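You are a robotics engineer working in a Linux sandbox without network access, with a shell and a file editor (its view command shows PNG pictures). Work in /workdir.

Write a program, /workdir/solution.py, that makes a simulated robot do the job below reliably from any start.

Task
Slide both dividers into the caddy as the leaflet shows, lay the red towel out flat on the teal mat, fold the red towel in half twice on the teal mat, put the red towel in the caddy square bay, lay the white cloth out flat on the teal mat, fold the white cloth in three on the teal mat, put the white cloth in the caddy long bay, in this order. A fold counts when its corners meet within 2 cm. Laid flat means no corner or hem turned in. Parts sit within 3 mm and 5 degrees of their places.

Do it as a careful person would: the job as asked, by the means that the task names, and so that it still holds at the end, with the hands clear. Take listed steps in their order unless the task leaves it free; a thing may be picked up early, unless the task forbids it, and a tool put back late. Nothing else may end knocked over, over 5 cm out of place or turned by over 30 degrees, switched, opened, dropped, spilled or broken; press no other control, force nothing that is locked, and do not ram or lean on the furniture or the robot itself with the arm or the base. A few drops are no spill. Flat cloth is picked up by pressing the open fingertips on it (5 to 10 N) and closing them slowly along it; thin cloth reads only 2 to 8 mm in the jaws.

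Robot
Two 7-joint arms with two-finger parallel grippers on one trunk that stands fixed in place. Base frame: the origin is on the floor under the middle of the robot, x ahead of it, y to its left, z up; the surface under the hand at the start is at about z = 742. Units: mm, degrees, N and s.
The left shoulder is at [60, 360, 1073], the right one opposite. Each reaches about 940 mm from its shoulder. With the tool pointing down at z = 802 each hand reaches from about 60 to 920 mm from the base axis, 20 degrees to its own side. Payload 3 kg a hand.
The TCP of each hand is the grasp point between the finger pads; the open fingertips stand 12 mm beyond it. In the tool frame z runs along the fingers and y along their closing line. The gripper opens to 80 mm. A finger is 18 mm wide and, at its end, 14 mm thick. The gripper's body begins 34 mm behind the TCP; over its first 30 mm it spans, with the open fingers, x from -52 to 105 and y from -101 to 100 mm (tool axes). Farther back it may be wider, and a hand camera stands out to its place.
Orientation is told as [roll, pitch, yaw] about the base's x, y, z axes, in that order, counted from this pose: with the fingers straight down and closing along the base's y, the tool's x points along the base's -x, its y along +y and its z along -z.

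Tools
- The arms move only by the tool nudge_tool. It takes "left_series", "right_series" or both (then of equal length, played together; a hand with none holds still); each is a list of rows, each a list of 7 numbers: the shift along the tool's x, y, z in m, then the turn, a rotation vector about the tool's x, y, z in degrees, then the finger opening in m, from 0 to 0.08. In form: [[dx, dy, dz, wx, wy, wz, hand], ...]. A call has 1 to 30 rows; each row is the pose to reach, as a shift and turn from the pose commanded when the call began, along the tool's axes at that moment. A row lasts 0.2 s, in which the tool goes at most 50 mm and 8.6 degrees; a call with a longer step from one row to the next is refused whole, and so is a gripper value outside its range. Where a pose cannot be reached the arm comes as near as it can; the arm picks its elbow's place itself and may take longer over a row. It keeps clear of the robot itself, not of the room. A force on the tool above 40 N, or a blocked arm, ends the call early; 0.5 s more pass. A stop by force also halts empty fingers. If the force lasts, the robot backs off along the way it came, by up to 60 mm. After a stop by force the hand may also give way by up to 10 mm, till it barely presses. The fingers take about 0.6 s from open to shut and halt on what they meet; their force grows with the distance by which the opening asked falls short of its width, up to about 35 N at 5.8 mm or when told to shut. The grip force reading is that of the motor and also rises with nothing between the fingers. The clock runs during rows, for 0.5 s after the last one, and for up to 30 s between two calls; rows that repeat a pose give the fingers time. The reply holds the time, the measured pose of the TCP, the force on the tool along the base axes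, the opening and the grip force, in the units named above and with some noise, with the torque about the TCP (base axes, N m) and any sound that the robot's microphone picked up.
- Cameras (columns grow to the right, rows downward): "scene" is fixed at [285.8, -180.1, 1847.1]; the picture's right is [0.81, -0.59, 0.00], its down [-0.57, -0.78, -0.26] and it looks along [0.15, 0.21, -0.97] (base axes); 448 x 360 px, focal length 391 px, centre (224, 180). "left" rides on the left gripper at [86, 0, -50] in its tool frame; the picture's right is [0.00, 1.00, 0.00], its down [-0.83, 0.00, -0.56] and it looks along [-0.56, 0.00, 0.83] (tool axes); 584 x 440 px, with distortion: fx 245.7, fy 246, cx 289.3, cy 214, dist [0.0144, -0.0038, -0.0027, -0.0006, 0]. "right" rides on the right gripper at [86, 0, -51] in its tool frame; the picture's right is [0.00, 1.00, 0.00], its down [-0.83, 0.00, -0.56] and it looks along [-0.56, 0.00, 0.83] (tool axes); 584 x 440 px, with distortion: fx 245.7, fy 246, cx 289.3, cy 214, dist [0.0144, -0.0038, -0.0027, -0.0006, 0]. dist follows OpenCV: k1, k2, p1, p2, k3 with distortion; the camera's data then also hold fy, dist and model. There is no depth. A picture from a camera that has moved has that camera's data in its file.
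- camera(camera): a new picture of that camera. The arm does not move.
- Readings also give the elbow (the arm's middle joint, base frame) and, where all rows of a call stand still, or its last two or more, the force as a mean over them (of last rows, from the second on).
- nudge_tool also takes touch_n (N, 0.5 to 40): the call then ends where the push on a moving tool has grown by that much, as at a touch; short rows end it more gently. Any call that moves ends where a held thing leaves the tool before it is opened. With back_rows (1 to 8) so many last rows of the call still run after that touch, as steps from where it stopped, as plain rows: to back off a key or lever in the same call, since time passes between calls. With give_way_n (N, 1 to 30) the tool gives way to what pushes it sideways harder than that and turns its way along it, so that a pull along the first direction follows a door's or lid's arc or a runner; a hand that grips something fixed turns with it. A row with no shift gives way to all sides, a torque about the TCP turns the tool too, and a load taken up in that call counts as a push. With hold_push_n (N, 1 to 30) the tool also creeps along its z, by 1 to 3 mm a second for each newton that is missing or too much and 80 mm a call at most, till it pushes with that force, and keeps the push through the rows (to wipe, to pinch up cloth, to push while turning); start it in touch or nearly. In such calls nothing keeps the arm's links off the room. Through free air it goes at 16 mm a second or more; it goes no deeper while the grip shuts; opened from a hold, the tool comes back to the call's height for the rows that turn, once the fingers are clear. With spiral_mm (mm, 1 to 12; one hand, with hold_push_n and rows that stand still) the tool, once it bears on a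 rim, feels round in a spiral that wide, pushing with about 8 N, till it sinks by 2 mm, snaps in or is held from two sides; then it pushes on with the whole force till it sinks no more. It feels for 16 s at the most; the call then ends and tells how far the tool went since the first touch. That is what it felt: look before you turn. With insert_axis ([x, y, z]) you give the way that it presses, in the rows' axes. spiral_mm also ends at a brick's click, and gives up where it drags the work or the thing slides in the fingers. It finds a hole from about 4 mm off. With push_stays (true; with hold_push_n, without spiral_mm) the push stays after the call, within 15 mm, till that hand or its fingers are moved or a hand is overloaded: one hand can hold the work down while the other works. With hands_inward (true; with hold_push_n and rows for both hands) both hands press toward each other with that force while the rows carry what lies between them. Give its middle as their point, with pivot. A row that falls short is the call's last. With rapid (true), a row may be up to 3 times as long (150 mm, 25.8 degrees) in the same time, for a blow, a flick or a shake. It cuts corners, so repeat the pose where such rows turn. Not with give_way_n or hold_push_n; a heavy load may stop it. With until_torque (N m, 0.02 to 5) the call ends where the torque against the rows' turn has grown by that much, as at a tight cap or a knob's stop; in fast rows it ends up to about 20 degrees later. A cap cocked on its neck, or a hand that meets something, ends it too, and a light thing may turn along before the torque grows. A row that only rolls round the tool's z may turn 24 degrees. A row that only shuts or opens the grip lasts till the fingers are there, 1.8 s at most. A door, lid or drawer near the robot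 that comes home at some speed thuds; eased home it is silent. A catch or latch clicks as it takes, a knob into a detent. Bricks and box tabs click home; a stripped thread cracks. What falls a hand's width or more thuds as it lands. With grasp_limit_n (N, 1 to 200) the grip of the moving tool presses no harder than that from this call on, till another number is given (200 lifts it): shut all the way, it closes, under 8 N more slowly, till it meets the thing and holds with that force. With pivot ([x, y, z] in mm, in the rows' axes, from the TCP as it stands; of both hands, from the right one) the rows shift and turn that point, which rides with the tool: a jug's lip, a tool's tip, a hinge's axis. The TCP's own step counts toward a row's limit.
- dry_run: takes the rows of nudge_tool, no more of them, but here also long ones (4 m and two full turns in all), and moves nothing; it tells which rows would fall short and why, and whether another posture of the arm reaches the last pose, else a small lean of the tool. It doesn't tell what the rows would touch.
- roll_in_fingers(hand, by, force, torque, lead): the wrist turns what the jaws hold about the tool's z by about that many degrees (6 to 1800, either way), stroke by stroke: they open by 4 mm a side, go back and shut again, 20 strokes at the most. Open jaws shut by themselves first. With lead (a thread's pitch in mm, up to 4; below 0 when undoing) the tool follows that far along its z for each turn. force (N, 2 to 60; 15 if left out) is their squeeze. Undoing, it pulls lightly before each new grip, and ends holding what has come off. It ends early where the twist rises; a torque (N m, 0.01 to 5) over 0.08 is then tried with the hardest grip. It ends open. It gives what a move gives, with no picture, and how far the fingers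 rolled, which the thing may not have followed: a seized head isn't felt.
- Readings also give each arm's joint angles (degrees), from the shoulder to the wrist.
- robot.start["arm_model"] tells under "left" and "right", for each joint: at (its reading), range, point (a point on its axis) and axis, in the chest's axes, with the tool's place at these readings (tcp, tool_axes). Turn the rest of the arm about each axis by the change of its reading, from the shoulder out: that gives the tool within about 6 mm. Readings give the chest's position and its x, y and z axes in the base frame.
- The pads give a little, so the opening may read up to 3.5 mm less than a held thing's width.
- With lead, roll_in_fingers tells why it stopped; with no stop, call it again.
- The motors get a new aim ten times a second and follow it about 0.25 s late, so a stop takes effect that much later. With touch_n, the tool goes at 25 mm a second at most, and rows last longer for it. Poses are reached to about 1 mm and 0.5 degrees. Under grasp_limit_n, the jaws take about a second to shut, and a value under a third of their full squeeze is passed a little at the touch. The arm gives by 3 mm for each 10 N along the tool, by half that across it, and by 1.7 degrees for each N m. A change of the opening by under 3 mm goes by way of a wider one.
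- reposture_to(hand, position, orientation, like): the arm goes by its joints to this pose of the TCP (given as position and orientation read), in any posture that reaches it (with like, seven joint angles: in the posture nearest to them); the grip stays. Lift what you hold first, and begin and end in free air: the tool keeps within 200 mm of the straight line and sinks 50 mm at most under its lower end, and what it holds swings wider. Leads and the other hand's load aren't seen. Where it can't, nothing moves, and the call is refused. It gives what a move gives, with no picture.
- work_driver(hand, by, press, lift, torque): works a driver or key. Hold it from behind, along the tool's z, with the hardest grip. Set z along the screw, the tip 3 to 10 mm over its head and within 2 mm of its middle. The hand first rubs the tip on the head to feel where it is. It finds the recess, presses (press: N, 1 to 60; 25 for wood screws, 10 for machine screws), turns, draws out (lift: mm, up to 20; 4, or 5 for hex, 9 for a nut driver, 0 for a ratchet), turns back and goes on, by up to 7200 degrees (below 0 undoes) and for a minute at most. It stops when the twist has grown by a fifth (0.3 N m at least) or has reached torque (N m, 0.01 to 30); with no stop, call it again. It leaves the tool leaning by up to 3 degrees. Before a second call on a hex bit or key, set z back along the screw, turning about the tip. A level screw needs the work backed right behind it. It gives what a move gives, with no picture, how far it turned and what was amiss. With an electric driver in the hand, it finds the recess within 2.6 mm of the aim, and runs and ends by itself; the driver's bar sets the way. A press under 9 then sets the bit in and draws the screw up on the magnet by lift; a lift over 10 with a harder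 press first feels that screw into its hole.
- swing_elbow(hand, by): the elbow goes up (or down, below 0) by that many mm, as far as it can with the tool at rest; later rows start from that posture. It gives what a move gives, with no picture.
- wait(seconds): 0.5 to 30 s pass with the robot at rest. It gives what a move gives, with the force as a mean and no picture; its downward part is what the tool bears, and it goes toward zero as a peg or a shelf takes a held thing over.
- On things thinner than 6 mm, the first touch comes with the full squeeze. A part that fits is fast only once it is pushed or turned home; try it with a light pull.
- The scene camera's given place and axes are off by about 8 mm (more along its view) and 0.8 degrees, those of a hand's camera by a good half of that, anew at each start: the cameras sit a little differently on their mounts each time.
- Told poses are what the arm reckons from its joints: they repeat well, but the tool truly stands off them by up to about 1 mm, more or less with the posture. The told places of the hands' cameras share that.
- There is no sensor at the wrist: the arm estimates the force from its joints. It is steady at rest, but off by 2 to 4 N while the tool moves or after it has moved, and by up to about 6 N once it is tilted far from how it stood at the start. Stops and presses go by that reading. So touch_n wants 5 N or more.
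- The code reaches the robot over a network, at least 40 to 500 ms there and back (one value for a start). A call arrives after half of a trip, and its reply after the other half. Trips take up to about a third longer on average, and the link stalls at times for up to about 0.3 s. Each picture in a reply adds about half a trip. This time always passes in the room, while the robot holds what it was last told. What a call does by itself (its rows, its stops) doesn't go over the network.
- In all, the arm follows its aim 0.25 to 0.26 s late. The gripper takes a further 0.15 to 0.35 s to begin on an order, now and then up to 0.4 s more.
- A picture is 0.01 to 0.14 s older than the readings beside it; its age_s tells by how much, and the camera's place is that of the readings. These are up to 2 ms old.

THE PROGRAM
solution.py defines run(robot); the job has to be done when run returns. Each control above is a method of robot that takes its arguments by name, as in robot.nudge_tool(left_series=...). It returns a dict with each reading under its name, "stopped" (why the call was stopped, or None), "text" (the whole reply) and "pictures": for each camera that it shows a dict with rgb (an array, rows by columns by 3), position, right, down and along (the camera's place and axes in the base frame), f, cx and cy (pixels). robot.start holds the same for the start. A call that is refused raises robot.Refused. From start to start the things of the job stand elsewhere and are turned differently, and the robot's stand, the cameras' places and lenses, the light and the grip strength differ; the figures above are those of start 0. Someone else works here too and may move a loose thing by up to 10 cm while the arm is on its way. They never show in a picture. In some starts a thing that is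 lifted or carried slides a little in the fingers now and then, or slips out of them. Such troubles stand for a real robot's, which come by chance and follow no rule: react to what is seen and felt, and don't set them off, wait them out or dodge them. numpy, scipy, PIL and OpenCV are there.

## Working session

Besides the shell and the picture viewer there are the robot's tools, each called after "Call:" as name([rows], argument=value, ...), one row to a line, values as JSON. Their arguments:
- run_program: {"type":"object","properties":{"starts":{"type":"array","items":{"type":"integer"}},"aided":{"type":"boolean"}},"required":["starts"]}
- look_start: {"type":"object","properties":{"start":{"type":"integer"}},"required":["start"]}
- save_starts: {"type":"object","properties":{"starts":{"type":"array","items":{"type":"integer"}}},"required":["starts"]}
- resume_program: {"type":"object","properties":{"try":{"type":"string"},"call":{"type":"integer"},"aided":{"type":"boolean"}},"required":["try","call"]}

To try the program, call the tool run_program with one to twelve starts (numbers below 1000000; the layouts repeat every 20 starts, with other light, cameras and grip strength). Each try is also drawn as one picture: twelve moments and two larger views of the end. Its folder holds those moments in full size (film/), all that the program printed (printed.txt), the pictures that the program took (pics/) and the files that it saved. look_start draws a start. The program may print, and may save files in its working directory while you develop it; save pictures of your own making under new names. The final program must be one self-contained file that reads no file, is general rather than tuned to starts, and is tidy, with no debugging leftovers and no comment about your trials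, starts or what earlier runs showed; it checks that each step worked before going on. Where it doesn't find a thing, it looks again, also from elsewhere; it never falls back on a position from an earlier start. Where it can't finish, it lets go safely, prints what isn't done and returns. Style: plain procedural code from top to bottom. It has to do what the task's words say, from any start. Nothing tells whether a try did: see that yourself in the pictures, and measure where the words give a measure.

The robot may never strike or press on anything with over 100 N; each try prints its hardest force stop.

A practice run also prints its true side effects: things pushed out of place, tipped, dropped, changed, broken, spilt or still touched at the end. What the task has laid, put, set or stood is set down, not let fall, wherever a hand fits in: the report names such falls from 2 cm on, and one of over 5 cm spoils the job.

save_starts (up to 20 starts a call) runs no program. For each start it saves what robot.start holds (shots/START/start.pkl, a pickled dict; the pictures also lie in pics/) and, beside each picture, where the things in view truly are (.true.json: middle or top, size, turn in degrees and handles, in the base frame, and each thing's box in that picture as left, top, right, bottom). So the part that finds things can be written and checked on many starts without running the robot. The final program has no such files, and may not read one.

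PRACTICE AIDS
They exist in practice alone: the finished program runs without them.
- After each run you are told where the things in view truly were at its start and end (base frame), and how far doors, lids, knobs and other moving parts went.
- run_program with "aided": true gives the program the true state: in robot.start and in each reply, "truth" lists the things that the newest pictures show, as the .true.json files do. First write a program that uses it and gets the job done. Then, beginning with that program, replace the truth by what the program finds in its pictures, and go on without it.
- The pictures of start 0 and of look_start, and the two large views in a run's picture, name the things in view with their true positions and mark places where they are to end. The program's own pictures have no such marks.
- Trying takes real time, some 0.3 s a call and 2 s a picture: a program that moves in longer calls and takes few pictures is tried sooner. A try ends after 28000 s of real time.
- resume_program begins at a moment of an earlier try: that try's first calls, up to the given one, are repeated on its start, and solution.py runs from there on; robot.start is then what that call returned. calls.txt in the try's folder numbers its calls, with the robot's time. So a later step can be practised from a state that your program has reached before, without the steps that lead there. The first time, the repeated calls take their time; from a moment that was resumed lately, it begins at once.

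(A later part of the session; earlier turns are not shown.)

```bash
cd /workdir/dev; ls; wc -l p*.py dbg.py
```

```text
brief.py
dbg.py
e1.py
e10.py
e11.py
e12.py
e13.py
e14.py
e15.py
e16.py
e16lib.py
e17.py
e17lib.py
e18.py
e19.py
e2.py
e20.py
e21.py
e22.py
e23.py
e24.py
e25.py
e26.py
e27.py
e28.py
e29.py
e3.py
e4.py
e5.py
e6.py
e7.py
e8.py
e9.py
ed.py
lib0.py
mk.sh
mont.py
off.py
old_p60_a.txt
old_p60_b.txt
old_p60_c.txt
old_p60_d.txt
old_p60_e.txt
old_p60_f.txt
old_p60_g.txt
old_p60_h.txt
old_p60_i.txt
old_p60_j.txt
p00_head.py
p10_motion.py
p20_vision.py
p30_survey.py
p40_dividers.py
p50_cloth_seeing.py
p60_cloth.py
sheet.py
st16_4.py
st27_9.py
tp.py
tp2.py
undefined.py
   38 p00_head.py
  204 p10_motion.py
  157 p20_vision.py
  221 p30_survey.py
  299 p40_dividers.py
   99 p50_cloth_seeing.py
  618 p60_cloth.py
   76 dbg.py
 1712 total
```

```bash
cd /workdir/dev; cat p00_head.py p10_motion.py
```

```text
"""Fit the dividers into the caddy, then flatten, fold and stow the towel and the cloth.

Lengths are in mm, angles in degrees, and everything is in the robot's base frame.
"""
import itertools
import math
import re

import cv2
import numpy as np
from scipy import ndimage
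from scipy.optimize import least_squares
from scipy.spatial.transform import Rotation

HANDS = ("left", "right")
SIDE = {"left": 1.0, "right": -1.0}
SHOULDER = {"left": np.array([60.0, 360.0]), "right": np.array([60.0, -360.0])}
REACH = 795.0                      # level reach from a shoulder with the tool pointing down
TIP = 12.0                         # the fingertips stand this far beyond the TCP
CAMERA_AT = np.array([86.0, 0.0, -50.0])
UP = np.array([0.0, 0.0, 1.0])

SURFACE = 742.0                    # about the height of the work surface, until it is measured
MAT_SIZE = (340.0, 320.0)
MAT_THICKNESS = 2.0
MAT_TINT = np.array([0.477, 1.0, 0.951])
CADDY_SIZE, CADDY_HEIGHT, CADDY_WALL = 304.0, 40.0, 4.0
LONG_SLOT, SHORT_SLOT = -24.0, 45.0        # how far the slots lie from the caddy's middle, in its own axes
DIVIDER_LENGTH = {"long": 294.0, "short": 168.0}
DIVIDER_HEIGHT, DIVIDER_THICKNESS = 50.0, 4.0
CLOTH_SIDE = 260.0
CLOTH_NAME = {"red": "red towel", "white": "white cloth"}

STATE = {}


class Trouble(Exception):
    """A step did not come out as it should."""


# ---------------------------------------------------------------- moving the hands

def turned(yaw=0.0, pitch=0.0, roll=0.0):
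    """Tool axes for these angles, counted from the pose with the fingers straight down."""
    return Rotation.from_euler("xyz", [roll, pitch, yaw], degrees=True).as_matrix() @ np.diag([-1.0, 1.0, -1.0])


def unit(vector):
    return np.asarray(vector, float) / max(np.linalg.norm(vector), 1e-9)


def heading(vector):
    return math.degrees(math.atan2(vector[1], vector[0]))


def towards(angle):
    return np.array([math.cos(math.radians(angle)), math.sin(math.radians(angle))])


def across(vector):
    """The level vector turned a quarter turn to the left."""
    return np.array([-vector[1], vector[0]])


def wrapped(angle, middle=0.0, period=360.0):
    return (angle - middle + period / 2) % period - period / 2 + middle


def at(xy, z):
    return np.array([xy[0], xy[1], z], float)


def other(hand):
    return "right" if hand == "left" else "left"


def stretch_to(hand, point):
    return np.linalg.norm(np.asarray(point)[:2] - SHOULDER[hand])


def nearer_hand(point):
    return min(HANDS, key=lambda hand: stretch_to(hand, point))


def position(hand):
    return np.array(STATE["reading"][hand + "_position"], float)


def axes(hand):
    roll, pitch, yaw = STATE["reading"][hand + "_orientation"]
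    return turned(yaw, pitch, roll)


def force(hand):
    return np.array(STATE["reading"][hand + "_wrist_force"], float)


def opening(hand):
    return STATE["reading"][hand + "_grip_width"]


def holding(hand):
    return STATE["grip"][hand] == 0 and opening(hand) > 0.8


def play(paths, **options):
    """Run each hand through its list of (position, axes, opening); returns why it stopped, or None."""
    count = max(len(path) for path in paths.values())
    for first in range(0, count, 30):
        series = {}
        for hand, path in paths.items():
            origin, frame = position(hand), axes(hand)
            part = (list(path) + [path[-1]] * (count - len(path)))[first:first + 30]
            series[hand + "_series"] = [
                [float(v) for v in (*(frame.T @ (place - origin) / 1000),
                                    *Rotation.from_matrix(frame.T @ pose).as_rotvec(degrees=True),
                                    min(grip, 80.0) / 1000)]
                for place, pose, grip in part]
            STATE["grip"][hand] = part[-1][2]
        try:
            STATE["reading"] = STATE["robot"].nudge_tool(**series, **options)
        except STATE["robot"].Refused as refusal:
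            return f"a hand fell short of its path ({refusal})"
        watch_arm()  #D
        if STATE["reading"]["stopped"]:
            return STATE["reading"]["stopped"]
    return None


def yaw_and_lean(hand, pose):
    """Split tool axes into a turn about the vertical, within the wrist's range, and the lean that remains."""
    x, y, z, w = Rotation.from_matrix(pose @ turned().T).as_quat()
    yaw = wrapped(2 * math.degrees(math.atan2(z, w)), -70 * SIDE[hand])
    return yaw, Rotation.from_matrix(turned(yaw).T @ pose).as_rotvec(degrees=True)


def route(goals, step, rest):
    """Paths that take the hands through their waypoints together, with a soft start and end.

    goals maps a hand to a waypoint (position, axes, opening) or to a list of them; None keeps a value.
    """
    tracks = {}
    for hand, points in goals.items():
        place, pose, grip = position(hand), axes(hand), STATE["grip"][hand]
        track = [np.hstack([place, *yaw_and_lean(hand, pose), grip])]
        for point in points if isinstance(points, list) else [points]:
            point = tuple(point) + (None,) * (3 - len(point))
            place, pose, grip = (old if new is None else new for old, new in zip((place, pose, grip), point))
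            track.append(np.hstack([place, *yaw_and_lean(hand, pose), grip]))
        tracks[hand] = np.array(track)
    legs = np.max([np.maximum(np.linalg.norm(np.diff(t[:, :3], axis=0), axis=1) / step,
                              np.hypot(np.diff(t[:, 3]), np.linalg.norm(np.diff(t[:, 4:7], axis=0), axis=1)) / 7.2)
                   for t in tracks.values()], axis=0) + 1e-3
    marks = np.concatenate([[0.0], np.cumsum(legs)])
    strides = np.ones(math.ceil(marks[-1]) + 1)
    strides[[0, -1]] = 0.5
    moments = np.concatenate([np.cumsum(strides) / strides.sum() * marks[-1], [marks[-1]] * rest])
    paths = {}
    for hand, track in tracks.items():
        rows = np.column_stack([np.interp(moments, marks, track[:, k]) for k in range(7)])
        grips = track[np.clip(np.searchsorted(marks, moments), 1, len(marks) - 1), 7]
        paths[hand] = [(row[:3], turned(row[3]) @ Rotation.from_rotvec(row[4:], degrees=True).as_matrix(), grip)
                       for row, grip in zip(rows, grips)]
    return paths


def move(goals, step=42.0, rest=0, **options):
    """Take the hands through their waypoints, going on where cloth that brushes off an open hand ends a call."""
    paths = route(goals, step, rest)
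    for _ in range(4):
        why = play(paths, **options)
        if why: log("STOP", why[:120])  #D
        if not why or "left the tool" not in why:
            break
        reached = int(np.argmin(sum(np.linalg.norm([row[0] - position(hand) for row in path], axis=1) for hand, path in paths.items())))
        paths = {hand: path[reached:] for hand, path in paths.items()}
    return why


def elbow_offset(hand):
    """How far the elbow has swung outward from the upright plane through the shoulder and the wrist."""
    wrist = position(hand) - 200 * axes(hand)[:, 2]
    return SIDE[hand] * (np.array(STATE["reading"][hand + "_elbow"])[:2] - SHOULDER[hand]) @ across(unit(wrist[:2] - SHOULDER[hand]))


def raise_elbow(hand, limit=70):
    """Bring back an elbow that has swung aside, where it might meet the wall or the other arm."""
    if abs(elbow_offset(hand)) > (limit if hand == "left" else 110):
        was = elbow_offset(hand)  #D
        STATE["reading"] = STATE["robot"].swing_elbow(hand=hand, by=200)
        log("elbow!", hand, was, elbow_offset(hand), [int(a) for a in STATE["reading"][hand + "_joint angles"]])  #D


def go(goals, **options):
    """Move through free air, and make sure that the hands got there."""
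    for _ in range(2):
        why = move(goals, **options)
        if why:
            raise Trouble(why)
        for hand in goals:
            raise_elbow(hand)
        goals = {hand: points[-1] if isinstance(points, list) else points for hand, points in goals.items()}
        if all(np.linalg.norm(position(hand) - point[0]) < 8 for hand, point in goals.items()):
            return
    show("NOT THERE"); log(goals, STATE["reading"]["text"][:400])  #D
    raise Trouble("a hand did not get to its place")


def swing(hand, place, pose):
    """Take an empty hand a long way by its joints, ending with the elbow upright over the arm's own line."""
    stretch, turn = stretch_to(hand, place), -SIDE[hand] * heading(place[:2] - SHOULDER[hand])
    like = [turn, np.interp(stretch, (350, 800), (-28, 55)), 0, np.interp(stretch, (350, 800), (155, 50)), 0, 65,
            turn + SIDE[hand] * yaw_and_lean(hand, pose)[0]]
    try:
        STATE["reading"] = STATE["robot"].reposture_to(
            hand=hand, position=place.tolist(), like=[float(angle) for angle in like],
            orientation=Rotation.from_matrix(pose @ turned().T).as_euler("xyz", degrees=True).tolist())
        log("swung", hand, [int(a) for a in STATE["reading"][hand + "_joint angles"]], STATE["reading"]["stopped"] or "")  #D
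    except STATE["robot"].Refused as refusal:
        log("REFUSED", hand, place, str(refusal)[:200])  #D
        pass


def settle(hand, place, pose):
    """Bring a hand to a pose as exactly as the arm allows."""
    for _ in range(4):
        why = move({hand: (place, pose)}, step=15.0, rest=1)
        if why:
            raise Trouble(why)
        if np.linalg.norm(position(hand) - place) < 0.35 and Rotation.from_matrix(axes(hand).T @ pose).magnitude() < 0.003:
            return


def set_grip(grips, rows=1):
    """Open or shut the fingers with the hands at rest."""
    return play({hand: [(position(hand), axes(hand), grip)] * rows for hand, grip in grips.items()})


def camera_pose(spot, yaw=0.0, pitch=20.0, roll=0.0):
    """The waypoint that brings a hand's camera to the spot."""
    pose = turned(yaw, pitch, roll)
    return np.asarray(spot, float) - pose @ CAMERA_AT, pose
```

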